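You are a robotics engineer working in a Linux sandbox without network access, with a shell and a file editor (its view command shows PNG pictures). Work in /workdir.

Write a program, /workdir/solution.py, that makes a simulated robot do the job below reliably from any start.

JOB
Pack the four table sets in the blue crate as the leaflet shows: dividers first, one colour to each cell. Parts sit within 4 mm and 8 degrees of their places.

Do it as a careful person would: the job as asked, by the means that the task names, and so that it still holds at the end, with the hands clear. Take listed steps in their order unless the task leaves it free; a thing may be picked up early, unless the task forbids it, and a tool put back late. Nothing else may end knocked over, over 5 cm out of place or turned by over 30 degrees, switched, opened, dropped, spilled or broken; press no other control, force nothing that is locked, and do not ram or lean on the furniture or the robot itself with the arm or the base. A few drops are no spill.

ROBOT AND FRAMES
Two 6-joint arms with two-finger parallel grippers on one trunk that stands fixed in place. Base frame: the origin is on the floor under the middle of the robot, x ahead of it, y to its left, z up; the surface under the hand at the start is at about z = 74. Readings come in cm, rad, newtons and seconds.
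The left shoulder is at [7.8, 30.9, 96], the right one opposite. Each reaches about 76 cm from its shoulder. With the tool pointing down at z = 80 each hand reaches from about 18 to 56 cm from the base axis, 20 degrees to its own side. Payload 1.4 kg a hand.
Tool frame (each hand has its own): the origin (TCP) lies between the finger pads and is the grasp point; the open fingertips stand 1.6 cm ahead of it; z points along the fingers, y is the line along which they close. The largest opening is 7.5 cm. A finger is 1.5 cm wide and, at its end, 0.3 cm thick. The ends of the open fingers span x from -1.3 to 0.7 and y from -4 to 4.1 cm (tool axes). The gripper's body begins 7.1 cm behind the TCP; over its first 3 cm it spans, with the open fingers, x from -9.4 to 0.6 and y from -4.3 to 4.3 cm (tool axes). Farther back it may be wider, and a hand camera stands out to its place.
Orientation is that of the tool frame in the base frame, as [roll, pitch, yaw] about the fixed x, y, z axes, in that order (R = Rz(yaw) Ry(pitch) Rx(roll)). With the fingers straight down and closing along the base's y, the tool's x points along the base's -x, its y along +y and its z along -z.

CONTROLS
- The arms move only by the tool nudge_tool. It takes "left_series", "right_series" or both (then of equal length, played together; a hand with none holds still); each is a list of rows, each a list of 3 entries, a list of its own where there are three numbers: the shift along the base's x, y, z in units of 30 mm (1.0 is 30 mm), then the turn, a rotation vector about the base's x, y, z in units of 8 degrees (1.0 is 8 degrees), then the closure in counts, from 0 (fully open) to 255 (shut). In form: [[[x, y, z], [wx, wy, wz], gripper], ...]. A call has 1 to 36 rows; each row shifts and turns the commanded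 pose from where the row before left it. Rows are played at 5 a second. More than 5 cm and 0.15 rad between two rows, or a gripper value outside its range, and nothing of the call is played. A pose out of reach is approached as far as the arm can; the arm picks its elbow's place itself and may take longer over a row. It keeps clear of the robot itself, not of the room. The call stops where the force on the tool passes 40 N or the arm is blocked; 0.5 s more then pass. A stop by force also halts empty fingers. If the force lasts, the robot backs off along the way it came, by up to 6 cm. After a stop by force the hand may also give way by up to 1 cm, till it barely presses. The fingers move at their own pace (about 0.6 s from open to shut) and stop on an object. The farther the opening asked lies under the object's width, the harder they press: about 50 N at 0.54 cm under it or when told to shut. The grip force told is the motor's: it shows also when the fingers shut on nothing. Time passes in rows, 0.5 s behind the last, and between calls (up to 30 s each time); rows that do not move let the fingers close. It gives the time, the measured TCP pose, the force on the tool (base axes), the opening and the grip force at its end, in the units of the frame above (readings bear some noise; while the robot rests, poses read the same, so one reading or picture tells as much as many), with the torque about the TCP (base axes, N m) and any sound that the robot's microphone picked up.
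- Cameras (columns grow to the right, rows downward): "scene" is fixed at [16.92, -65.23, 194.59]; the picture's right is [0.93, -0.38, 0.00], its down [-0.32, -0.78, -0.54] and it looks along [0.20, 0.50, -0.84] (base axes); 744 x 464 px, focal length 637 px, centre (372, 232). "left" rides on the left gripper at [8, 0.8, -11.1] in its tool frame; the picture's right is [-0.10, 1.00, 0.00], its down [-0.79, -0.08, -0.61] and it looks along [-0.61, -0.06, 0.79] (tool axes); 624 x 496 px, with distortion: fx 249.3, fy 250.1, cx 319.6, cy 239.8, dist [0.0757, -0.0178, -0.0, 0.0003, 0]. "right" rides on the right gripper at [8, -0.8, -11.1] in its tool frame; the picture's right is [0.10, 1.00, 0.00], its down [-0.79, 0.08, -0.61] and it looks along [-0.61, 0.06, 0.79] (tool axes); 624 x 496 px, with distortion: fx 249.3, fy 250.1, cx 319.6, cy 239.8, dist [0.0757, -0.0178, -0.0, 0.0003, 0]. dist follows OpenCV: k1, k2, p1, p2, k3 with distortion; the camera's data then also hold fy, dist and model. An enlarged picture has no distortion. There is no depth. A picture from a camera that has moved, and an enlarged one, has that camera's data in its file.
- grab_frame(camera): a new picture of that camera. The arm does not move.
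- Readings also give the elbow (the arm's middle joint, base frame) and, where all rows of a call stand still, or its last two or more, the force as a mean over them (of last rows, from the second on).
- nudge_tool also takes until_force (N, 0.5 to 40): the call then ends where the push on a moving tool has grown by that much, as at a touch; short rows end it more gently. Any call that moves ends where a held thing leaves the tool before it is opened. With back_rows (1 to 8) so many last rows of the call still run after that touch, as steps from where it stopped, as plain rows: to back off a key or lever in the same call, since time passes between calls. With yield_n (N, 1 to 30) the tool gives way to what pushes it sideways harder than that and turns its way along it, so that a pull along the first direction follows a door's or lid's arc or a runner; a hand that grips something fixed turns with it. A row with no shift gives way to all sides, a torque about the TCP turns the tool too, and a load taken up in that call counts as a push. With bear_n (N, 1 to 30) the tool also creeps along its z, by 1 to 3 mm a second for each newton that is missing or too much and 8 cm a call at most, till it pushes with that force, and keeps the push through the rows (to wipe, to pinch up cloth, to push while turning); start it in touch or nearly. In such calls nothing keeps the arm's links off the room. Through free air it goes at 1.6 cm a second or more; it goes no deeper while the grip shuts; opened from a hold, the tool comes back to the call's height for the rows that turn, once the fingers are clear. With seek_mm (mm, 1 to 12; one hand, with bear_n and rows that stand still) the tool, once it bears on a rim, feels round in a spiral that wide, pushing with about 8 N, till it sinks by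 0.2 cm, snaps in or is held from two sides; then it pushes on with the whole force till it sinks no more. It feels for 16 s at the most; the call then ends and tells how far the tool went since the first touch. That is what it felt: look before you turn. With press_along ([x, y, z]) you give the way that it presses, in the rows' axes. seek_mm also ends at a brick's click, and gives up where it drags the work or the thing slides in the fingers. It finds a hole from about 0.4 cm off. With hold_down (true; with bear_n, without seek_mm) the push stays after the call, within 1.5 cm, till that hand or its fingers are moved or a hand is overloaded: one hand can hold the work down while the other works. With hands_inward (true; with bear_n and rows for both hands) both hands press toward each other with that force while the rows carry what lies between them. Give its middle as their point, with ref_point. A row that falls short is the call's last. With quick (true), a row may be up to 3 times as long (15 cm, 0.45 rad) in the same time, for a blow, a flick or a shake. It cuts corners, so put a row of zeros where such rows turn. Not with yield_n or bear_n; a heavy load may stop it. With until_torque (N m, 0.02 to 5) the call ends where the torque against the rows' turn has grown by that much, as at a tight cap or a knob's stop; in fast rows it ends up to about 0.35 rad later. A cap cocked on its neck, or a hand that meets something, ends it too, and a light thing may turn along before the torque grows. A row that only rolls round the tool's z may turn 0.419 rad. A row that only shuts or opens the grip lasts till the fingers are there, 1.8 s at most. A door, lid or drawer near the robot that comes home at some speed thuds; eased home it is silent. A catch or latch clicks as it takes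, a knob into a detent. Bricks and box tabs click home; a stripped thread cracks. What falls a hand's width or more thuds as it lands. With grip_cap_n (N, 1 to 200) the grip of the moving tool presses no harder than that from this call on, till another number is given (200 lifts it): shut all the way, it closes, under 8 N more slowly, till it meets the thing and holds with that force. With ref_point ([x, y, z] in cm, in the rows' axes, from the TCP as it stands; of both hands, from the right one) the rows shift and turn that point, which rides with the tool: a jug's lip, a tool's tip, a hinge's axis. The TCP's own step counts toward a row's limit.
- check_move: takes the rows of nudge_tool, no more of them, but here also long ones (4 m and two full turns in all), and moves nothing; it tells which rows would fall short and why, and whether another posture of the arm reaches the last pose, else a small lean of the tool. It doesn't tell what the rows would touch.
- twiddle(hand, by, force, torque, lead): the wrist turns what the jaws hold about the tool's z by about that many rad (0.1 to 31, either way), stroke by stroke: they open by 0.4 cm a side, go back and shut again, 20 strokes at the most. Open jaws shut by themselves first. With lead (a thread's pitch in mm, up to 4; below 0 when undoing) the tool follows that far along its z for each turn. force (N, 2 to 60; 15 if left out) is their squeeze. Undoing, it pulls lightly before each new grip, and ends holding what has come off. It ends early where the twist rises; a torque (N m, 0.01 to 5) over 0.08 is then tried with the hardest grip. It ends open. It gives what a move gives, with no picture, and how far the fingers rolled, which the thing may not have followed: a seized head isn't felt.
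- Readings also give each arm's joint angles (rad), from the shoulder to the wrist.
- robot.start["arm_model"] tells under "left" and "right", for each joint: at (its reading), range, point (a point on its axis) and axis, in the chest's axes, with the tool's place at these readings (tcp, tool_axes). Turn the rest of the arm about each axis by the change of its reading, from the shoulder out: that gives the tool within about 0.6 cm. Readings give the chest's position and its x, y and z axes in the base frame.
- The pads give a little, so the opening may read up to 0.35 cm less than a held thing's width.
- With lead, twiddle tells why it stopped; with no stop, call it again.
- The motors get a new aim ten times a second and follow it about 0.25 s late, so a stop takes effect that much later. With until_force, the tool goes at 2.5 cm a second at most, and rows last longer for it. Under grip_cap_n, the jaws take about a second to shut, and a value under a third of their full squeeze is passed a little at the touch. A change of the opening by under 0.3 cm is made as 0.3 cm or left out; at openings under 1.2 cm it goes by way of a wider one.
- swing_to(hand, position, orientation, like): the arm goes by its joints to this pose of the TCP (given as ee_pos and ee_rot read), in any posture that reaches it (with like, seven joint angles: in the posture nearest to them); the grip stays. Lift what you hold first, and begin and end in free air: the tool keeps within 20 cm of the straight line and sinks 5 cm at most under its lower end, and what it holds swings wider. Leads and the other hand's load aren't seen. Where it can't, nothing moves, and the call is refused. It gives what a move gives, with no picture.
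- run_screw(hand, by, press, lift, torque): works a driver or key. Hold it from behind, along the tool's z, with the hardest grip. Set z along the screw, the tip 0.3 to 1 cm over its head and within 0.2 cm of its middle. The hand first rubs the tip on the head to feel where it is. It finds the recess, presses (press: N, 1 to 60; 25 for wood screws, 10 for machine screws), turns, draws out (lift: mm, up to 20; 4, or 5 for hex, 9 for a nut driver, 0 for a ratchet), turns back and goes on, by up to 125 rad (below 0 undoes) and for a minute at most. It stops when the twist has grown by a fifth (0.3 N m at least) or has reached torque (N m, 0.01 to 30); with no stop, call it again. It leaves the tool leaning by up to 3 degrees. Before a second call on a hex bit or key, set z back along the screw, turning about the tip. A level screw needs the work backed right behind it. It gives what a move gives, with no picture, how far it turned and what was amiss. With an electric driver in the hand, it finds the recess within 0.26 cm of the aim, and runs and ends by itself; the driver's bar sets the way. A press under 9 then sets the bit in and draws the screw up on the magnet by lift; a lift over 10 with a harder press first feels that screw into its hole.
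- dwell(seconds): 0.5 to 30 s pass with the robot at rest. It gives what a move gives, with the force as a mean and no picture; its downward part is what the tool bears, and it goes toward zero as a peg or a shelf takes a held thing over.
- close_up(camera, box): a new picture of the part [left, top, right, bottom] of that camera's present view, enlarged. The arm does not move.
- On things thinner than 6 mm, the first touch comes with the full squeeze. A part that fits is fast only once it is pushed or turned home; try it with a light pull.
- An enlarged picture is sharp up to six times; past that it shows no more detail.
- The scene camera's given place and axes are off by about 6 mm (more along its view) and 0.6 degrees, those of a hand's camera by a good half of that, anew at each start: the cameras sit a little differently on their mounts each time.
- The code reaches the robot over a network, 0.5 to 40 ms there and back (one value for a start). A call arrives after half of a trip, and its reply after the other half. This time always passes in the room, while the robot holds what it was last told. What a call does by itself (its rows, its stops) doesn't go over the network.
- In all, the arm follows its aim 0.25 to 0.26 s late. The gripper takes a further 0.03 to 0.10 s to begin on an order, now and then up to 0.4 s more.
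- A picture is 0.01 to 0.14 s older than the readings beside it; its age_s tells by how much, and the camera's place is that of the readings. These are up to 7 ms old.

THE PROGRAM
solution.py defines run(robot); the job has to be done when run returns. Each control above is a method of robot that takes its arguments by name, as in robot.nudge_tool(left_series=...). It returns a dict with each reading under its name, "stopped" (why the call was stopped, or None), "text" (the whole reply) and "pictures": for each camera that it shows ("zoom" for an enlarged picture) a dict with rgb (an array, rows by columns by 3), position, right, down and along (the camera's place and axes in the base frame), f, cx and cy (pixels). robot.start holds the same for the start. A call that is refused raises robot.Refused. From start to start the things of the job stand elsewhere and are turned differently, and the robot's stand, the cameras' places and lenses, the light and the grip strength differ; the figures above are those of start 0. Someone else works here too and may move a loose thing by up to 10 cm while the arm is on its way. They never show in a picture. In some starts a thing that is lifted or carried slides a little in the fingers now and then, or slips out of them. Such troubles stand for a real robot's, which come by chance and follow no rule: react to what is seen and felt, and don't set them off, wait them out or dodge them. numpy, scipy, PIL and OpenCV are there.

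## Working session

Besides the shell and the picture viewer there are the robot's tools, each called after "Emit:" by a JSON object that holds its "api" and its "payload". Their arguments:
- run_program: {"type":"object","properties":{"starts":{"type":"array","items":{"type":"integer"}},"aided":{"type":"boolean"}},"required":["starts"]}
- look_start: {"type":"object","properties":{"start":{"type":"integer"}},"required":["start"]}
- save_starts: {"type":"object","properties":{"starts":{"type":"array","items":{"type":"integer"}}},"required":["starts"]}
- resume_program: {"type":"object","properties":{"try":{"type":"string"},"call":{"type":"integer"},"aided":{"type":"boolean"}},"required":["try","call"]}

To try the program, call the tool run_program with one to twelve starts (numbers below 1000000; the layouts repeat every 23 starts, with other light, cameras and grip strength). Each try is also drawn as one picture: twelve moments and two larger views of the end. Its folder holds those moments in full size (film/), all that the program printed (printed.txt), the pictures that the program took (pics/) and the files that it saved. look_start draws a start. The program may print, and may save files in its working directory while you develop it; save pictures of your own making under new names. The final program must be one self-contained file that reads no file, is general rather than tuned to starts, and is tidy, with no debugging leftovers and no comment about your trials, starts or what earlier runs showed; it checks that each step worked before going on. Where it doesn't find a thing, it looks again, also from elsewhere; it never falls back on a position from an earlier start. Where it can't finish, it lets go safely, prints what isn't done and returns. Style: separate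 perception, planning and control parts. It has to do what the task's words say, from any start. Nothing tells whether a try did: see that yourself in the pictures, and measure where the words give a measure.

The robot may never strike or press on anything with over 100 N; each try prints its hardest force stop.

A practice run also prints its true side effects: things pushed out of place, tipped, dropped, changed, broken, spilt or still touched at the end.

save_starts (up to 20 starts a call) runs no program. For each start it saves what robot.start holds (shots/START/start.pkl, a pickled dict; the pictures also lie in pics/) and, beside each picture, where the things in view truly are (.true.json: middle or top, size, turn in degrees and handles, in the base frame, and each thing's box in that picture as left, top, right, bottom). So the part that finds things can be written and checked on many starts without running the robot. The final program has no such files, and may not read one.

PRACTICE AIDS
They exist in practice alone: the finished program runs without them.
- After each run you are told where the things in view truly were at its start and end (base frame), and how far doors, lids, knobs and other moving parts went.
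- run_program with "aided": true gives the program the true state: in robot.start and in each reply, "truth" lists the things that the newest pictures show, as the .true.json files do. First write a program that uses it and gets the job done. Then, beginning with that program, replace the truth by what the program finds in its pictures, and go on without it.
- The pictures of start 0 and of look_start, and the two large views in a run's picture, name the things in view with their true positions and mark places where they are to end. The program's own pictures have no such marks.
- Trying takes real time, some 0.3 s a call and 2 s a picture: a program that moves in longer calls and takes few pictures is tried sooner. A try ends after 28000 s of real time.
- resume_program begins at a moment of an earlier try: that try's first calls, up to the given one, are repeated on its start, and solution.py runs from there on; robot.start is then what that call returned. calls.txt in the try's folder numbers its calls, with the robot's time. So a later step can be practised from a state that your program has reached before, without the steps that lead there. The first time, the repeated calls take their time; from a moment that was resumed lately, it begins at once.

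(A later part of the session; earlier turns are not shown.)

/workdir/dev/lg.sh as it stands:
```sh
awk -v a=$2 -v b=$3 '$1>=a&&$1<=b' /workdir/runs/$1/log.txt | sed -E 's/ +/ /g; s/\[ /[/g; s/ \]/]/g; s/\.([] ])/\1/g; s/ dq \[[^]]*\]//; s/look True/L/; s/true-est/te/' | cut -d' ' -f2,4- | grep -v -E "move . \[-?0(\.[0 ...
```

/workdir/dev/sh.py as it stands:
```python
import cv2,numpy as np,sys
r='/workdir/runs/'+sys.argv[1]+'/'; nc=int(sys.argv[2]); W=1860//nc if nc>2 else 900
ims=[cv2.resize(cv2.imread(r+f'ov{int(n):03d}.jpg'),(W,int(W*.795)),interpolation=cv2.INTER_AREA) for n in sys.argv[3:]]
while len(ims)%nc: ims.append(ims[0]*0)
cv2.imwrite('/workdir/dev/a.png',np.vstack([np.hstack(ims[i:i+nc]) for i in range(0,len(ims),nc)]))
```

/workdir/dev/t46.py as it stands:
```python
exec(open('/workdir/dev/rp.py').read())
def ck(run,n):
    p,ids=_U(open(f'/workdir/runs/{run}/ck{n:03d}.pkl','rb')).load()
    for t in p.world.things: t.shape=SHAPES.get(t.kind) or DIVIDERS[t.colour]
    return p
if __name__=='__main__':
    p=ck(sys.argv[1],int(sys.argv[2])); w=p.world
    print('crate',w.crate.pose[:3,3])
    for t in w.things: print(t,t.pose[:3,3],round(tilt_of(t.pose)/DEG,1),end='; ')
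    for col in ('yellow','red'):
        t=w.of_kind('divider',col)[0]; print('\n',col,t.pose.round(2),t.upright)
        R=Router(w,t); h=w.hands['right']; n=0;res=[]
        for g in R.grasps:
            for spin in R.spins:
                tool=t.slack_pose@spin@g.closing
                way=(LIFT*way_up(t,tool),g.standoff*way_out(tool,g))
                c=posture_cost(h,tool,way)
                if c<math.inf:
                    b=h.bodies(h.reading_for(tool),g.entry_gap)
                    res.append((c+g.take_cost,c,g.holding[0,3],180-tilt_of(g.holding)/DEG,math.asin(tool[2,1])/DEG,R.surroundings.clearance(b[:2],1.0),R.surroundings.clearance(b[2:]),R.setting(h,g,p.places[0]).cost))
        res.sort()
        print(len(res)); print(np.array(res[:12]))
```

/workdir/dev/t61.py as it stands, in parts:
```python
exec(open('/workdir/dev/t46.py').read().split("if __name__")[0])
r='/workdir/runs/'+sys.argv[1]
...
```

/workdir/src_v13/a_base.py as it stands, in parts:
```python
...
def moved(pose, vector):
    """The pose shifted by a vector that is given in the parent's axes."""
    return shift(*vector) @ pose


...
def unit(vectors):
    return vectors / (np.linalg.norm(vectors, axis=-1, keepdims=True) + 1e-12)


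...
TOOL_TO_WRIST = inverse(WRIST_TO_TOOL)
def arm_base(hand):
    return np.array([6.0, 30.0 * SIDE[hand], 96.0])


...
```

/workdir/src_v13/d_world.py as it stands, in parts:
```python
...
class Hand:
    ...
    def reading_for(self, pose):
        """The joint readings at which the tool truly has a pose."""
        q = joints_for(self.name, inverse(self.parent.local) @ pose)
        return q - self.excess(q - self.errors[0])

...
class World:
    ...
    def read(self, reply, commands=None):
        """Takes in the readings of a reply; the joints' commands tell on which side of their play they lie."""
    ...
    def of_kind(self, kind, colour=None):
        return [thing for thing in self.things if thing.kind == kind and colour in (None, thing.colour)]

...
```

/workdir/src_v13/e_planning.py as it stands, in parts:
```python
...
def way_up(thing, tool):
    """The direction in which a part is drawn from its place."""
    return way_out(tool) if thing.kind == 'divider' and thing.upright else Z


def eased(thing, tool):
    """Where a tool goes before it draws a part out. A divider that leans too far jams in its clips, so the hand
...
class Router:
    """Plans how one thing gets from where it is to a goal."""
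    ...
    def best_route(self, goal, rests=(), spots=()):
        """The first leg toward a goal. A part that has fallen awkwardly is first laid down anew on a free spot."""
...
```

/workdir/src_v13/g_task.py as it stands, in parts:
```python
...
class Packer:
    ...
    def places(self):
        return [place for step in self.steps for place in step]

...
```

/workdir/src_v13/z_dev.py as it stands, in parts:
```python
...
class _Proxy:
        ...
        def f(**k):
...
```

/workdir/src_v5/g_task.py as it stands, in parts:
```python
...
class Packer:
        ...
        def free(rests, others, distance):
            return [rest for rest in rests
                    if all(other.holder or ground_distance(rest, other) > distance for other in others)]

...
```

View /workdir/dev/a.png

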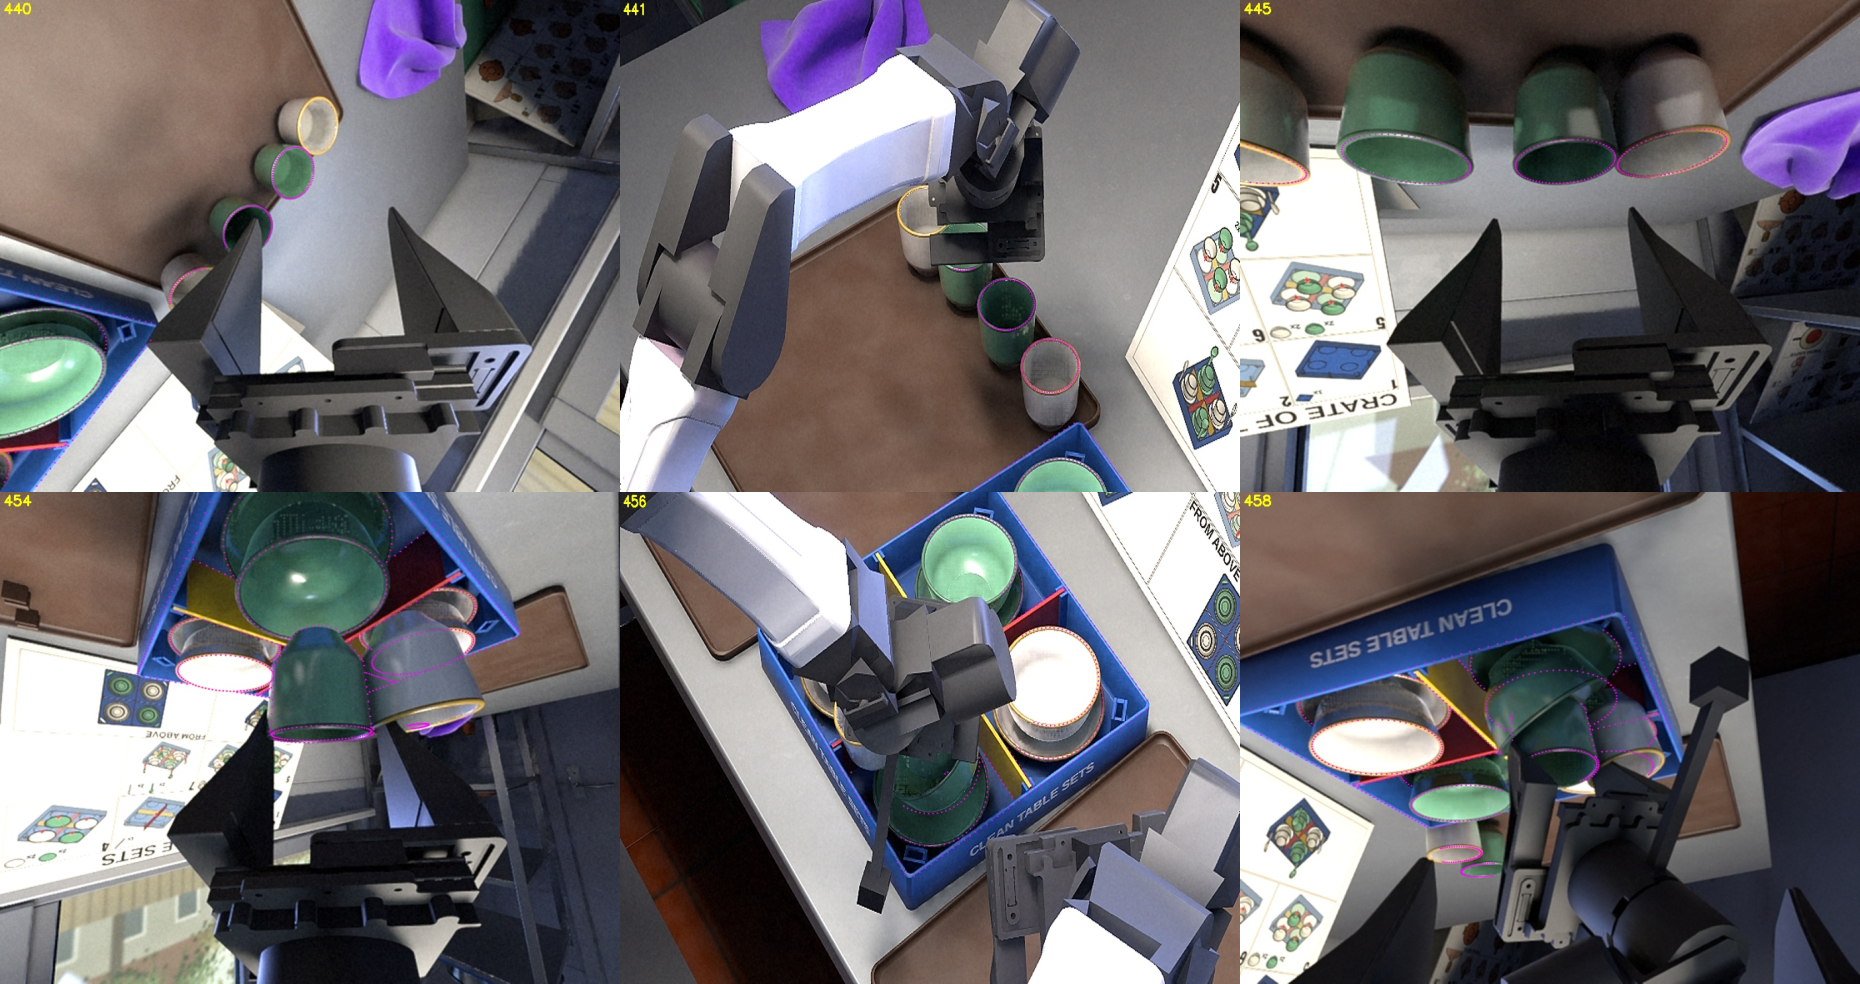

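```bash
cd /workdir && grep -E "DROPPING|FOUND|PICK .cup|SETBACK" runs/036_start283/log.txt | sed -n 6,24p | sed -E 's/ +/ /g' | cut -c1-130; n=$(grep "green cup is not" runs/036_start283/log.txt | head -1 | awk '{print $1}'); sh dev/lg.sh 036_start283 $((n-6)) $n 150;  python3 dev/sh.py 036_start283 3 $((n-8)) $((n-7)) $((n-3)) $((n-2)) $((n-1)) $n 2>&1 | tail -1; ls runs/036_start283/ov${n:0:2}* | xargs -n1 basename | tr '\n' ' '
```

```text
 459 771.6 PICK wcup9 left cost 1.9 [62.65 68.69 74.4 ] off 0.2 tilt 58 lean -0 elbow 0.95
 470 793.2 TEXT DROPPING wcup9 0.61
 473 797.5 SETBACK the held thing left the tool
 486 822.8 FOUND 19 wcup19 [60.8 64.6 76.8] MISSING {}
 487 832.2 PICK gcup17 left cost 1.5 [62.62 60.76 74.41] off -0.1 tilt 50 lean -0 elbow 0.95
 496 849.2 TEXT DROPPING gcup17 0.86
 499 853.2 SETBACK the held thing left the tool
 512 875.9 FOUND 19 gcup20 [52.3 61.5 74.4] MISSING {}
 513 886.0 PICK gcup20 left cost 0.6 [52.32 61.53 74.4 ] off -0.5 tilt 24 lean 0 elbow 1.00
 519 891.0 SETBACK the green cup is not where it was
 531 916.3 FOUND 19 gcup21 [52. 68.3 72.9] MISSING {}
 532 925.4 PICK gcup14 left cost 1.0 [62.61 52.97 74.43] off -0.3 tilt 44 lean -0 elbow 1.16
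 557 965.5 PICK gcup21 left cost 0.1 [53.12 68.93 73.69] off -0.5 tilt 24 lean 18 elbow 1.14
 563 972.2 SETBACK the green cup is not where it was
 575 996.6 FOUND 18 MISSING {('cup', 'green'): 1}
 582 1012.6 FOUND 18 MISSING {('cup', 'green'): 1}
 589 1024.5 FOUND 18 MISSING {('cup', 'green'): 1}
 596 1038.1 FOUND 19 gcup22 [51.2 66.6 74.4] MISSING {}
 597 1047.5 PICK wcup4 left cost 0.4 [62.55 45.26 74.41] off -0.4 tilt 35 lean 0 elbow 1.15
513 move r [34.52 65.39 4.34] miss [2.3 1.8 0.5] F [-6 -5 -1] 7.49
513 PICK gcup20 left cost 0.6 [52.32 61.53 74.4] off -0.5 tilt 24 lean 0 elbow 1.00
515 move l [0 10.59 -20.1] miss [0.3 -0.2 0.2] F [-9 -7 0] 7.49
516 look False l:0/0,3/72 | d [0 0 0 0 0 0] 
519 look False s:37/37,0/65 l:0/0,6/72 r:58/58,0/0 | d [0 0 0 0 0 0] 
519 SETBACK the green cup is not where it was
ov511.jpg ov512.jpg ov516.jpg ov517.jpg ov518.jpg ov519.jpg 
```

```bash
cd /workdir && python3 dev/sh.py 036_start283 3 507 509 511 516 526 530;  grep -E "DROPPING|FOUND 19|PICK .cup|SETBACK" runs/036_start280/log.txt | sed -n 5,40p | sed -E 's/ +/ /g' | cut -c1-100
```

```text
 432 708.5 PICK wcup14 left cost 1.3 [62.79 63.52 74.38] off -0.1 tilt 50 lean -0 elbow 0.93
 464 757.4 PICK wcup14 left cost 0.0 [39.84 59.41 74.37] off -0.5 tilt 12 lean 1 elbow 1.46
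 488 794.7 PICK wcup14 left cost 0.6 [42.24 28.74 75.68] off -0.6 tilt 0 lean 0 elbow 1.75
 510 826.9 PICK gcup16 left cost 0.7 [62.81 55.55 74.41] off -0.3 tilt 44 lean -0 elbow 1.03
 520 847.3 TEXT DROPPING gcup16 0.77
 523 851.3 SETBACK the held thing left the tool
 536 874.3 FOUND 19 gcup19 [54.9 50.5 74.4] MISSING {}
 537 883.2 PICK gcup8 left cost 0.7 [62.78 47.76 74.41] off -0.4 tilt 35 lean -0 elbow 1.02
 543 889.9 SETBACK the green cup is not where it was
 594 1000.2 PICK wcup5 left cost 0.4 [62.7 40.01 74.42] off -0.4 tilt 35 lean -0 elbow 1.22
 603 1017.5 TEXT DROPPING wcup5 -0.56
 606 1021.9 SETBACK the held thing left the tool
 634 1079.2 FOUND 19 gcup21 [61. 52.9 75.8] MISSING {}
 635 1087.9 PICK wcup20 left cost 4.5 [60.62 45.18 76.88] off -0.3 tilt 62 lean 8 elbow 1.43
 665 1135.5 PICK wcup20 left cost 0.1 [39.62 -0.42 74.42] off -0.5 tilt 24 lean 0 elbow 1.48
 687 1171.2 PICK gcup19 left cost 0.1 [54.92 50.57 74.42] off -0.5 tilt 24 lean -0 elbow 1.17
 693 1176.6 SETBACK the green cup is not where it was
 705 1198.2 FOUND 19 gcup22 [50.9 53.7 76.5] MISSING {}
 707 1212.8 PICK gcup21 left cost 2.0 [60.89 53.08 75.83] off 0.2 tilt 105 lean -14 elbow 1.07
 713 1217.7 SETBACK the green cup is not where it was
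 726 1243.1 FOUND 19 gcup23 [61.4 53.6 75.4] MISSING {}
 727 1255.8 PICK gcup23 left cost 4.9 [61.38 53.55 75.4 ] off 0.2 tilt 105 lean -6 elbow 0.87
 733 1260.1 SETBACK the green cup is not where it was
 797 1415.9 PICK gcup22 left cost 2.0 [50.93 53.52 76.94] off 0.3 tilt 120 lean -2 elbow 1.31
 803 1421.2 SETBACK the green cup is not where it was
 860 1564.8 PICK gcup24 left cost 4.0 [50.72 53.35 77.29] off 0.3 tilt 120 lean -1 elbow 1.24
 887 1607.8 PICK gcup24 left cost 3.8 [37.49 61.26 76.7 ] off -0.1 tilt 50 lean 1 elbow 0.98
 969 1773.9 SETBACK no green cup is within reach
 987 1813.5 FOUND 19 gcup25 [60.6 52.8 76.3] MISSING {}
 988 1825.3 PICK gcup25 left cost 4.7 [60.63 52.79 76.26] off 0.2 tilt 105 lean -46 elbow 1.06
 994 1830.4 SETBACK the green cup is not where it was
1056 1964.9 SETBACK no green cup is within reach
1117 2098.8 SETBACK no green cup is within reach
1178 2232.6 SETBACK no green cup is within reach
```

View /workdir/dev/a.png

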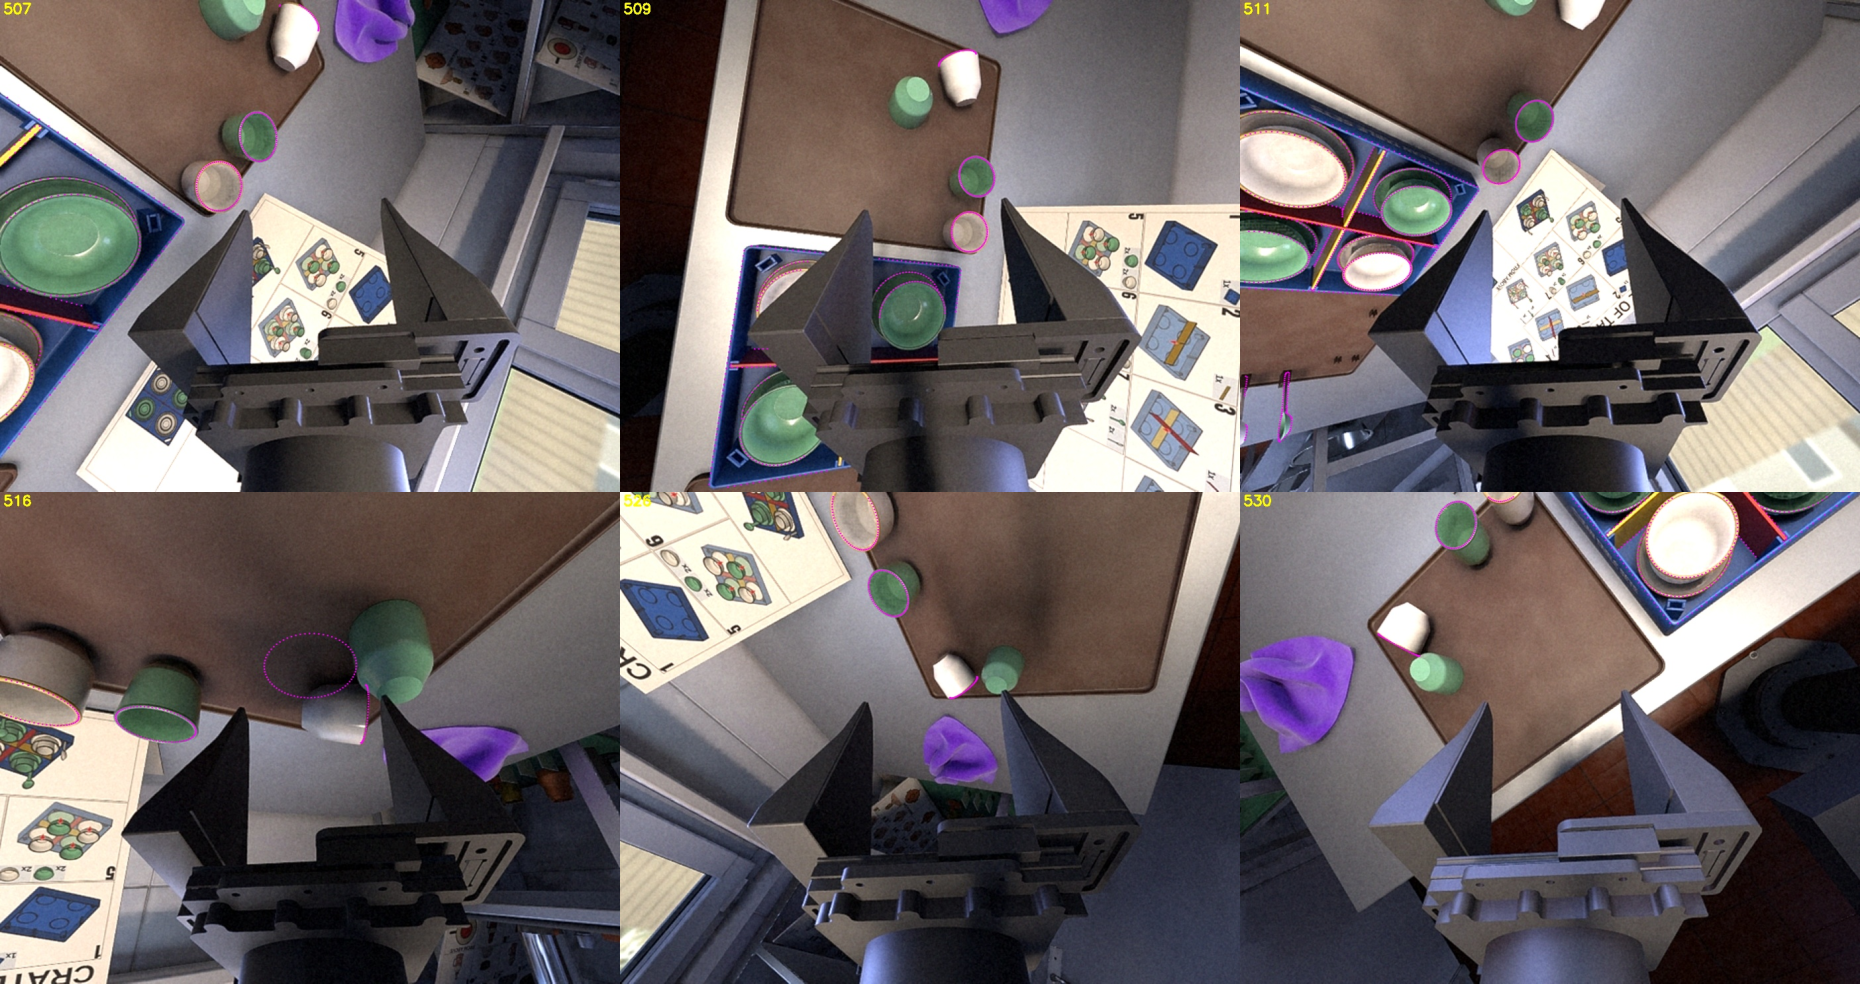

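```bash
cd /workdir && grep -A14 -E "PICK .cup" runs/036_start290/log.txt | grep -E "PICK|grip 0" | cut -c1-80 | head -6; grep -B3 -A12 "green bowl is not" runs/036_start290/log.txt | grep -E "PICK|FOUND|SETB" | head -3 | cut -c1-120;  sh dev/lg.sh 036_start277 625 720 130 | grep -E "PICK|PUT|SETB|FOUND|FLIPPED|DROPP|grip|miss \[[^]]*[0-9]{2}\." | cut -c1-130; grep FOUND runs/036_start284/log.txt | tail -1; ls runs/036_start277/ov{66,67,68,69,70}* runs/036_start284/ov74* | xargs -n1 basename | tr '\n' ' '
```

```text
 418  699.3 PICK wcup7 left cost 0.8 [62.7  53.53 74.34] off -0.4 tilt 35 lean -
 427  716.2   grip 0 -> 5.62 51.9
 432  725.7   grip 0 -> 0.0 36.7
 446  758.6 PICK gcup10 left cost 1.7 [62.59 45.66 74.41] off -0.4 tilt 35 lean 
 456  778.4   grip 0 -> 6.0 52.2
 534  918.0 PICK gcup10 left cost 1.0 [56.23 18.12 74.89] off -0.4 tilt 35 lean 
 328  528.6 SETBACK the green bowl is not where it was
 341  556.4 FOUND 19 gbow18 [ 59.7 -15.2  74.4]  MISSING {}
 342  564.5 PICK gbow18 right cost 0.0 [ 59.66 -15.23  74.4 ] off -0.7 tilt 15 lean -14 elbow 1.25
630 move r [-0.75 -0.07 -1.82] miss [7 0.8 16.1] F [-9 -2 7] 2.81
631 move r [-0.67 -0.06 -1.62] miss [6.6 0.5 15.8] F [-8 -3 10] 2.79
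631 SETBACK the right hand has met something
635 PICK gspo21 right cost 7.6 [49.54 -13.91 74.66] off -1.0 tilt 95 lean 32 elbow 1.28
639 SETBACK the green spoon stands otherwise than it seemed
644 PICK wspo10 right cost 0.1 [43.93 -16.41 74.35] off 0.4 tilt 62 lean 2 elbow 1.73
653 grip 0 -> 0.92 52.7
654 PUT wspo10 [11.05 -11.05 0.4] cost 3.2 elbow 1.17
672 grip 3.6 -> 3.6 0.1
676 PICK gspo21 right cost 6.6 [49.51 -13.64 74.78] off -1.0 tilt 95 lean 0 elbow 0.77
686 grip 0 -> 1.16 52.9
687 PUT gspo21 [29.31 1.12 74.67] cost 0.0 elbow 1.46
690 FLIP? left 2.0 -> 11.6 FLIPPED
692 SETBACK stopped in row 16 (right hand): the arm was blocked (hand on something outside); the commanded pose is now the measure
696 PUT gspo21 [29.31 1.13 74.67] cost 2.0 elbow 1.42
697 SETBACK stopped in row 29 (right hand): the arm was blocked (forearm on something outside); the commanded pose is now the meas
700 PUT gspo21 [29.31 1.13 74.67] cost 4.0 elbow 1.42
701 move r [-0.98 -0.77 -6.81] miss [2.2 -1.7 87.6] F [1 0 12] 1.16
701 SETBACK the right hand has met something
705 PUT gspo21 [33.81 -0.62 74.69] cost 0.0 elbow 1.41
707 SETBACK stopped in row 5 (right hand): the arm was blocked (forearm on something outside); the commanded pose is now the measu
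711 SETBACK there is no room to set the green spoon down
714 SETBACK there is no room to set the green spoon down
717 SETBACK there is no room to set the green spoon down
 744 1291.3 FOUND 19 wspo27 [32.2 -3.4 75.9]  MISSING {}
ov660.jpg ov661.jpg ov662.jpg ov670.jpg ov671.jpg ov674.jpg ov675.jpg ov677.jpg ov680.jpg ov682.jpg ov683.jpg ov689.jpg ov690.jpg ov741.jpg ov743.jpg ov744.jpg ls: cannot access 'runs/036_start277/ov70*': No such file or directory
```

```bash
cd /workdir && grep -E "PICK rdiv" runs/03[3-6]*/log.txt | grep -E " 7[45]\.[0-9 ]*\] " | sed -E 's/runs\///; s/\/log.txt: +/ /; s/ +/ /g' | awk '{print}' | cut -c1-120 | grep -E "lean -?(1[2-9]|2)"; sed -n '/^ 104 /,/^ 115 /p' runs/036_start287/log.txt | cut -c1-170 | grep move; sed -n 106,112p runs/036_start287/calls.txt | cut -c1-260
```

```text
033_start232 141 211.4 PICK rdiv16 right cost 5.0 [ 64.41 -25.46 74.39] off -5.5 tilt 22 lean -13 elbow 0.82
033_start234 118 203.9 PICK rdiv17 right cost 9.0 [ 64.66 -10.29 74.38] off -10.4 tilt 35 lean -15 elbow 0.70
033_start237 132 215.3 PICK rdiv17 right cost 7.5 [65.13 -3.87 74.43] off -10.2 tilt 45 lean -13 elbow 0.70
033_start240 95 168.4 PICK rdiv17 right cost 12.1 [ 66.07 -24.35 74.38] off -5.5 tilt 22 lean -20 elbow 0.78
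033_start241 118 207.3 PICK rdiv9 left cost 8.2 [64.41 -3.68 74.33] off -7.9 tilt 35 lean 16 elbow 0.77
033_start244 116 200.9 PICK rdiv14 right cost 5.8 [ 65.18 -19.01 74.4 ] off -2.9 tilt 35 lean -13 elbow 0.76
033_start246 109 181.6 PICK rdiv8 right cost 9.7 [63.95 -5.24 74.42] off -10.2 tilt 45 lean -15 elbow 0.68
033_start250 121 203.5 PICK rdiv17 right cost 6.0 [64.93 -9.28 74.35] off -10.4 tilt 35 lean -13 elbow 0.77
034_start258 114 192.3 PICK rdiv13 right cost 6.2 [ 64.2 -10.25 74.37] off -10.4 tilt 35 lean -13 elbow 0.76
034_start260 126 197.1 PICK rdiv11 right cost 6.4 [64.85 -4.46 74.37] off -10.2 tilt 45 lean -13 elbow 0.76
034_start267 88 150.2 PICK rdiv12 right cost 6.4 [ 64.92 -19.42 74.49] off -5.4 tilt 35 lean -13 elbow 0.72
034_start269 120 192.4 PICK rdiv17 right cost 8.4 [63.88 -5.26 74.43] off -10.2 tilt 45 lean -16 elbow 0.76
036_start278 97 155.4 PICK rdiv16 right cost 5.1 [ 64.43 -25.58 74.43] off -5.5 tilt 22 lean -14 elbow 0.80
036_start280 111 195.2 PICK rdiv17 right cost 8.8 [ 64.83 -10.25 74.33] off -10.4 tilt 35 lean -16 elbow 0.72
036_start283 121 217.3 PICK rdiv15 right cost 8.3 [65.11 -3.84 74.39] off -10.2 tilt 45 lean -16 elbow 0.76
036_start287 92 157.8 PICK rdiv16 left cost 8.0 [64.14 -3.42 74.32] off -7.9 tilt 35 lean 15 elbow 0.76
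036_start290 86 152.9 PICK rdiv16 right cost 6.8 [ 64.91 -19.16 74.42] off -5.4 tilt 35 lean -13 elbow 0.70
036_start292 107 175.4 PICK rdiv17 right cost 9.5 [64.07 -4.92 74.45] off -10.2 tilt 45 lean -16 elbow 0.69
 104  174.8   move l [-0.07  0.03 -0.28] miss [ 1.   0.3 -0.4] dq [-2  3 -2 -3 -2 -1] F [-5  2  3] 2.52
 106  179.5   move l [-1.   -0.04 -0.11] miss [ 8.3 -1.1  2. ] dq [ -1  -1   8 -45  10   2] F [-14   4   0] 0.25
 113  193.2   move l [-0.98  0.42  6.18] miss [-1.6 -0.1 11.1] dq [   1 -137  234 -123    0    1] F [ 2 -1 -1] 0.22
 115  198.7   move l [-15.25  20.85  -4.34] miss [ 0.2 -0.3 -0.6] dq [ 0  5 -8 10 -2 -1] F [ 6 -1 -1] 0.22
106 179.5 s nudge_tool
107 183.2 s nudge_tool
108 184.8 s dwell
109 185.5 s swing_to
110 187.8 s nudge_tool
111 189.3 s dwell
112 190.1 s swing_to
```

```bash
cd /workdir && sed -n 1,175p src/b_shapes.py
```

```text
# ------------------------------------------------------------------------------------------------------
# Shapes. The origin of a thing is the middle of its foot, with z up.
# ------------------------------------------------------------------------------------------------------

BEAD_RADIUS = 0.15

# How an edge looks: the border of a colour, a step into shade, the rim of a glazed face, or a bead.
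BORDER, SHADE, GLAZE, BEAD = range(4)
# Points on visible edges, each with the outward normal of the plane through the edge and the eye, and with its look.
Outline = namedtuple('Outline', 'points normals looks')


def joined(outlines):
    return Outline(*(np.concatenate(column) for column in zip(*outlines)))


def part_of(outline, kept):
    return Outline(*(column[kept] for column in outline))


def box(x, y, z):
    return np.array(list(itertools.product(x, y, z)), float)


def circle(count):
    angles = np.arange(count) * 2 * math.pi / count
    return np.stack([np.cos(angles), np.sin(angles), np.zeros(count)], axis=1)


def turned(profile):
    return np.concatenate([radius * circle(28) + z * Z for radius, z in profile])


def behind(points, triangles, slack):
    """Which points lie more than slack behind a triangle, as seen from the origin."""
    first, second, third = triangles.transpose(1, 0, 2)
    duals = np.stack([np.cross(second, third), np.cross(third, first), np.cross(first, second)])
    volumes = (duals[0] * first).sum(axis=1)
    weights = (duals / np.where(abs(volumes) < 1e-9, np.inf, volumes)[:, None]) @ points.T
    distances = np.linalg.norm(points, axis=1)
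    return ((weights > 0).all(axis=0) & (weights.sum(axis=0) * (distances - slack) > distances)).any(axis=0)


class Solid:
    """A convex body."""

    def __init__(self, points):
        hull = ConvexHull(points)
        self.corners = points[hull.vertices]
        self.low, self.high = points.min(axis=0), points.max(axis=0)
        self.planes = np.unique(hull.equations.round(5), axis=0)
        self.triangles = points[hull.simplices]
        normals = hull.equations[:, :3]
        self.creases = [(points[np.delete(hull.simplices[face], k)], normals[[face, other]])
                        for (face, k), other in np.ndenumerate(hull.neighbors)
                        if face < other and normals[face] @ normals[other] < 0.9999]

    def crease_points(self, spacing):
        """Points along the edges, with the edge's direction and the normals of its two faces."""
        for (start, end), faces in self.creases:
            count = math.ceil(np.linalg.norm(end - start) / spacing)
            for i in range(count):
                yield start + (end - start) * (i + 0.5) / count, unit(end - start), faces

    def distance(self, points, limit):
        """The distance to the nearest point, up to a limit; negative if a point is inside."""
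        near = points[((points > self.low - limit) & (points < self.high + limit)).all(axis=1)]
        return (near @ self.planes[:, :3].T + self.planes[:, 3]).max(axis=1).min(initial=limit)


class Shape:
    """A union of convex bodies. Faces that are seen more obliquely than by the angle gloss only mirror the room.

    The cloud of points covers the edges, or the faces of a bulky shape. A ridged one shows its upright edges."""

    def __init__(self, pieces, look=BORDER, bulky=False, gloss=0.0, ridged=False):
        self.solids, self.look, self.gloss = [Solid(piece) for piece in pieces], look, gloss
        self.corners = np.concatenate([solid.corners for solid in self.solids])
        self.triangles = np.concatenate([solid.triangles for solid in self.solids])
        creases = [entry for solid in self.solids for entry in solid.crease_points(0.45)]
        self.edge_points, self.edge_directions, self.edge_faces = (np.array(column) for column in zip(*creases))
        square = abs(self.edge_faces.prod(axis=1)).sum(axis=1) < 0.01
        self.ridges = ridged & square & (abs(self.edge_directions[:, 2]) > 0.999)
        points = np.concatenate([self.corners, self.surface_points(400) if bulky else self.edge_points])
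        self.cloud = points[np.unique((points / 0.3).round(), axis=0, return_index=True)[1]]
        self.middle = (self.corners.min(axis=0) + self.corners.max(axis=0)) / 2
        self.radius = np.linalg.norm(self.corners - self.middle, axis=1).max()

    def outline(self, eye):
        rays = self.edge_points - eye
        facing = np.einsum('nfi,ni->nf', self.edge_faces, unit(rays))
        rim = (facing.min(axis=1) < -self.gloss) & (facing.max(axis=1) > -self.gloss)
        rim |= self.ridges & (facing.max(axis=1) < -0.3)
        rim &= abs((unit(rays) * self.edge_directions).sum(axis=1)) < 0.97
        normals = unit(np.cross(self.edge_directions[rim], rays[rim]))
        normals *= np.sign((normals * self.edge_faces[rim].sum(axis=1)).sum(axis=1))[:, None]
        free = ~behind(rays[rim] + 0.05 * normals, self.triangles - eye, -1e3) | (facing[rim].max(axis=1) < 0)
        return Outline(self.edge_points[rim][free], normals[free], np.full(free.sum(), self.look))

    def surface_points(self, count):
        """Points spread evenly over the surface."""
        random = np.random.default_rng(0)
        sides = self.triangles[:, 1:] - self.triangles[:, :1]
        areas = np.cumsum(np.linalg.norm(np.cross(sides[:, 0], sides[:, 1]), axis=1))
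        chosen = self.triangles[np.searchsorted(areas, (np.arange(count) + 0.5) / count * areas[-1])]
        return np.einsum('nk,nki->ni', random.dirichlet([2, 2, 2], count), chosen)


class Vessel(Shape):
    """A dish, bowl or cup: a turned wall, given as (radius, height) pairs, under a beaded rim."""

    def __init__(self, wall, rim):
        self.wall = np.array(wall, float)
        self.rim_radius, self.rim_z = rim
        profile = wall[:-1] + [(self.rim_radius + BEAD_RADIUS, self.rim_z + BEAD_RADIUS / 2)]
        super().__init__([turned(profile)])
        self.silhouette = Shape([turned(wall), turned(rim + BEAD_RADIUS * circle(8)[:, :2])], GLAZE).outline

    def rim_points(self, count):
        return self.rim_radius * circle(count) + self.rim_z * Z

    def outline(self, eye):
        """The bead's middle line. From below, the wall hides its far side."""
        points, side = self.rim_points(72), np.sign(eye[2] - self.rim_z)
        normals = side * unit(np.cross(points - eye, np.cross(Z, points)))
        free = np.full(72, True) if side > 0 else ~behind(points - eye, self.triangles - eye, 1.0)
        return Outline(points[free], normals[free], np.full(free.sum(), BEAD))


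class Walls(Shape):
    """Thin upright walls. Their cloud also covers their upper faces, so that no grasp is planned astride one."""

    def __init__(self, pieces, gloss=0.0):
        super().__init__(pieces, gloss=gloss)
        top = self.cloud[self.cloud[:, 2] > self.corners[:, 2].max() - 0.01]
        self.cloud = np.concatenate([self.cloud] + [top[row % 2::2] - 0.3 * row * Z for row in range(1, 9)])


class Crate(Walls):
    """The crate, with a slot in the middle of each wall and a pocket in each corner."""
    HALF, HEIGHT, FLOOR, CELL, POCKET, POCKET_TOP = 13.1, 4.6, 0.4, 6.475, 11.05, 3.4

    def __init__(self):
        wall = box((self.HALF - 0.3, self.HALF), (-self.HALF, self.HALF), (0, self.HEIGHT))
        slot = box((12.0, 12.8), (-0.5, 0.5), (0, self.HEIGHT))
        pocket = apply(shift(self.POCKET, self.POCKET) @ turn('z', 45 * DEG),
                       box((-0.6, 0.6), (-0.95, 0.95), (0, self.POCKET_TOP)))
        floor = box((-self.HALF, self.HALF), (-self.HALF, self.HALF), (0, self.FLOOR))
        super().__init__([floor] + [apply(turn('z', quarter * 90 * DEG), piece)
                                    for quarter in range(4) for piece in (wall, slot, pocket)])

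    def outline(self, eye):
        """The outer side of the walls' rounded tops."""
        rounding, sides = 0.12, []
        for outward in circle(4):
            along = np.cross(Z, outward)
            points = ((self.HALF - rounding) * outward + (self.HEIGHT - rounding) * Z
                      + np.linspace(-12.5, 12.5, 44)[:, None] * along)
            normals = unit(np.cross(points - eye, along))
            if eye @ outward > self.HALF + 0.06 * eye[2]:
                sides.append(Outline(points + rounding * (0.87 * outward + 0.5 * Z), normals, np.full(44, SHADE)))
            else:
                sides.append(Outline(points + rounding * normals, normals, np.full(44, BORDER)))
        return joined(sides)


def divider_shape(bridge):
    """A strip along x; bridge is the range of heights that its notch leaves standing."""
    sides = (-0.15, 0.15)
    return Walls([box((-12.7, -0.21), sides, (0, 4.2)), box((0.21, 12.7), sides, (0, 4.2)),
                  box((-0.21, 0.21), sides, bridge)], gloss=0.12)
```

```bash
cd /workdir && cat > dev/t66.py <<'EOF'
src=open('/workdir/dev/t46.py').read(); exec(src[:src.index("if __name__")])
for run,n in (('036_start287',92),('033_start241',118),('033_start240',95),('033_start234',118),('036_start292',107),('036_start290',86)):
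    n=max(k for k in (int(f[-7:-4]) for f in glob.glob(f'/workdir/runs/{run}/ck???.pkl')) if k<=n)
    p=ck(run,n); w=p.world; t=w.of_kind('divider','red')[0]
    r=Router(w,t).best_route(p.places[1]); h=r.take.hand; tool=r.take.tool; free=eased(t,tool); up=way_up(t,free)
    back=unit((arm_base(h.name)-(free@TOOL_TO_WRIST)[:3,3])*(1,1,0))
    print(run,h.name,'%.1f'%r.take.cost,up,'elbow',h.reading_for(tool)[2].round(2),np.array([h.reading_for(moved(free,k*up))[2] for k in (0,2,3,4.5,6.5)]),'back',[h.reading_for(moved(free,6.5*up+k*back))[2].round(2) for k in (1,2)],(free@TOOL_TO_WRIST)[:3,3])
EOF
python3 dev/t66.py; sed -n 175,233p src/b_shapes.py
```

```text
036_start287 left 8.0 [-0.17 -0.01  0.98] elbow 0.76 [0.67 0.68 0.69 0.68 0.66] back [np.float64(0.82), np.float64(0.94)] [59.38 10.2  94.25]
033_start241 left 8.2 [-0.17 -0.    0.98] elbow 0.77 [0.67 0.68 0.68 0.67 0.65] back [np.float64(0.8), np.float64(0.91)] [59.48  9.97 94.27]
033_start240 right 12.1 [-0.17  0.    0.98] elbow 0.78 [0.5  0.51 0.51 0.5  0.45] back [np.float64(0.69), np.float64(0.84)] [ 59.8  -31.82  95.39]
033_start234 right 9.0 [-0.17  0.    0.98] elbow 0.7 [0.58 0.6  0.6  0.6  0.59] back [np.float64(0.76), np.float64(0.89)] [ 60.18 -26.54  94.3 ]
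036_start292 right 9.5 [-0.17  0.    0.98] elbow 0.69 [0.53 0.57 0.59 0.59 0.59] back [np.float64(0.77), np.float64(0.9)] [ 59.77 -23.76  92.92]
036_start290 right 6.8 [-0.17  0.    0.98] elbow 0.7 [0.63 0.64 0.64 0.64 0.62] back [np.float64(0.78), np.float64(0.91)] [ 61.01 -30.35  94.4 ]

def spoon_shape():
    """A spoon that stands on its handle, with its hollow toward -x."""
    ring = np.roll(circle(20), 1, axis=1)
    head = np.concatenate([ring * (0, width, length) + (depth, 0, 10.2)
                           for depth, width, length in ((-0.2, 1.9, 2.4), (0.0, 1.9, 2.4), (0.9, 1.1, 1.3))])
    neck = np.concatenate([box((-0.2, 0.2), (-0.55, 0.55), (7.0,)), box((-0.2, 0.2), (-0.78, 0.78), (8.0,))])
    return Shape([box((-0.2, 0.2), (-0.55, 0.55), (0, 7.0)), neck, head], GLAZE, ridged=True)


CRATE = Crate()
DIVIDERS = {'yellow': divider_shape((0, 2.1)), 'red': divider_shape((2.1, 4.2))}
SHAPES = {'crate': CRATE, 'spoon': spoon_shape(),
          'dish': Vessel([(3.0, 0), (4.47, 1.2), (5.12, 2.2)], (5.05, 2.25)),
          'bowl': Vessel([(2.1, 0), (3.4, 1.2), (4.05, 2.4), (4.42, 4.5)], (4.365, 4.65)),
          'cup': Vessel([(1.54, 0), (2.58, 1.8), (2.78, 5.5)], (2.75, 5.65))}


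def loop(corners, count):
    """Evenly spaced points round a polygon."""
    corners = np.vstack([corners, corners[:1]])
    lengths = np.cumsum(np.linalg.norm(np.diff(corners, axis=0, prepend=corners[:1]), axis=1))
    return np.transpose([np.interp(np.arange(count) / count * lengths[-1], lengths, axis) for axis in corners.T])


# The line round each part that shows as an edge from nearly every side.
SPOON_SIDE = np.array([(0, 0.55, 0), (0, 0.55, 7.0), (0, 0.8, 8.0), (0, 1.65, 9.0), (0, 1.9, 10.2), (0, 1.65, 11.4),
                       (0, 0.65, 12.5)])
BRIMS = {'spoon': loop(np.vstack([SPOON_SIDE, SPOON_SIDE[::-1] * (1, -1, 1)]), 36),
         'divider': loop(box((-12.7, 12.7), (0,), (0, 4.2))[[0, 1, 3, 2]], 44),
         **{kind: SHAPES[kind].rim_points(28) for kind in ('dish', 'bowl', 'cup')}}

# A finger's sections from its tip back: z, the x of its slanted side, and the y of its inner and outer face.
FINGER_SECTIONS = ((1.51, -0.58, 0.03, 0.26), (0.0, -1.91, 0.03, 0.54), (-1.2, -2.97, 0.1, 0.77),
                   (-2.65, -4.3, 0.19, 1.38), (-4.35, -6.8, 0.27, 2.09), (-5.1, -9.4, 0.3, 2.4),
                   (-6.1, -9.4, 0.3, 2.45))
FINGER_FRONT, FULL_GAP = 0.49, 7.5


def finger_shape(sign, sections, margin=0.0):
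    """The finger on one side of the tool's y, with the jaws shut."""
    slices = [box((back - margin, FINGER_FRONT + margin), (sign * (inner - margin), sign * (outer + margin)),
                  (z + margin,)) for z, back, inner, outer in sections]
    return Shape([np.concatenate(pair) for pair in zip(slices, slices[1:])])


FINGERS = {sign: finger_shape(sign, FINGER_SECTIONS) for sign in (-1, 1)}
FINGER_COVERS = {sign: finger_shape(sign, FINGER_SECTIONS, 0.15) for sign in (-1, 1)}
PALM = Shape([box((-9.6, 0.8), (-4.5, 4.5), (-8.8, -6.1)), box((-7.4, -1.4), (-3, 3), (-19.5, -8.8))], bulky=True)
HAND_CAMERA = {hand: Shape([box((7.2, 10.6), (0.9 * side - 1.4, 0.9 * side + 1.4), (-13.9, -10.5)),
                            box((-1.4, 7.2), (-0.5 * side, 1.3 * side), (-14.5, -11.7))])
               for hand, side in SIDE.items()}
ARM_LINKS = [Shape([np.concatenate(parts)], bulky=True) for parts in (
    [box((-4.5, 4.5), (-5, 5), (6, UPPER_ARM + 4.5))],
    [box((-4, 5), (-4.5, 4.5), (-4, 9.5)), box((28,), (-3.5, 3.5), (2.5, 9.5))],
    [box((-3,), (-3.5, 3.5), (-3, 5)), box((4, 11), (-3.5, 3.5), (-3.5, 10))])]
SHELF = (-8.0, 18.0), (-44.5, 44.5), (81.0, 88.0)
TRUNK = Shape([box(*SHELF), np.concatenate([3.3 * circle(8) + (-4, 0, z) for z in (88, 145)]),
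               box((-8, 3), (-10, 10), (143, 153))])
```

```bash
cd /workdir && sed -n '/^SIDE/,$p' src/a_base.py | sed -n '/UPPER_ARM/,$p' | head -75
```

```text
SHOULDER_OFFSET, UPPER_ARM, FOREARM, WRIST_LINK = 2.0, 26.4, (24.5, 0.0, 6.0), 7.4
WRIST_TO_TOOL = turn('y', math.pi / 2) @ shift(4.4, 0, 16.63)
TOOL_TO_WRIST = inverse(WRIST_TO_TOOL)


def arm_base(hand):
    return np.array([6.0, 30.0 * SIDE[hand], 96.0])


def link_frames(hand, q):
    """The poses of the upper arm, the forearm, the wrist link and the tool."""
    side = SIDE[hand]
    upper = shift(*arm_base(hand)) @ turn('z', -side * q[0]) @ shift(SHOULDER_OFFSET) @ turn('y', q[1])
    fore = upper @ shift(z=UPPER_ARM) @ turn('y', q[2] - math.pi / 2)
    wrist = fore @ shift(*FOREARM) @ turn('y', q[3])
    flange = wrist @ shift(WRIST_LINK) @ turn('z', side * (q[4] - math.pi / 2)) @ turn('x', -side * q[5])
    return upper, fore, wrist, flange @ WRIST_TO_TOOL


def tool_at(hand, q):
    return link_frames(hand, q)[3]


def joints_for(hand, tool):
    """The joint angles that give a tool pose, whatever their limits. If it is too far away, the arm is straight."""
    side = SIDE[hand]
    flange = tool @ TOOL_TO_WRIST
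    centre = flange[:3, 3] - arm_base(hand)
    azimuth = math.atan2(centre[1], centre[0])
    in_plane = turn('z', -azimuth) @ flange
    yaw = math.asin(min(1.0, max(-1.0, in_plane[1, 0])))
    pitch = math.atan2(-in_plane[2, 0], in_plane[0, 0])
    out = math.hypot(centre[0], centre[1]) - SHOULDER_OFFSET - WRIST_LINK * math.cos(pitch)
    up = centre[2] + WRIST_LINK * math.sin(pitch)
    forearm = math.hypot(*FOREARM)
    cosine = (out ** 2 + up ** 2 - UPPER_ARM ** 2 - forearm ** 2) / (2 * UPPER_ARM * forearm)
    bend = math.acos(min(1.0, max(-1.0, cosine)))
    shoulder = math.atan2(out, up) - math.atan2(forearm * math.sin(bend), UPPER_ARM + forearm * cosine)
    elbow = bend + math.atan2(FOREARM[2], FOREARM[0])
    roll = turn('z', -yaw) @ turn('y', -pitch) @ in_plane
    return np.array([-side * azimuth, shoulder, elbow, pitch - shoulder - elbow + math.pi / 2,
                     math.pi / 2 + side * yaw, -side * math.atan2(roll[2, 1], roll[1, 1])])


def joint_room(q):
    """How far the joints are from their nearest limit; negative beyond it."""
    return min((q - JOINT_LOW).min(), (JOINT_HIGH - q).min())


def within_limits(q):
    """The nearest joint angles that an arm can take. An overstretched one draws its wrist in without dropping it."""
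    fold = np.maximum(JOINT_LOW[2] - q[..., 2:3], 0)
    return np.clip(q + fold * (0, -0.5, 1, -0.5, 0, 0), JOINT_LOW, JOINT_HIGH)


def gravity_torques(hand, q):
    """The torque (N m) that the arm's own weight puts on each joint."""
    upper, fore, wrist, tool = link_frames(hand, q)
    pivots = [upper[:3, 3], fore[:3, 3], wrist[:3, 3], apply(wrist, WRIST_LINK * X)]
    axes = [upper[:3, 1]] * 3 + [SIDE[hand] * wrist[:3, 2]]
    centres = np.array([(pivots[0] + pivots[1]) / 2, (pivots[1] + pivots[2]) / 2, pivots[3],
                        pivots[3] + 6.4 * tool[:3, 2]])
    weights = 0.0981 * np.array([1.47, 0.98, 0.47, 1.1])
    torques = np.zeros(6)
    for i, (pivot, axis) in enumerate(zip(pivots, axes)):
        lever = weights[i:] @ (centres[i:] - pivot)
        torques[i + 1] = lever[0] * axis[1] - lever[1] * axis[0]
    return torques


def tool_jacobian(hand, q):
    """The tool's twist for a turn of each joint."""
    tool = tool_at(hand, q)
    return np.column_stack([twist_between(tool, tool_at(hand, q + 1e-5 * step)) / 1e-5 for step in np.eye(6)])
```

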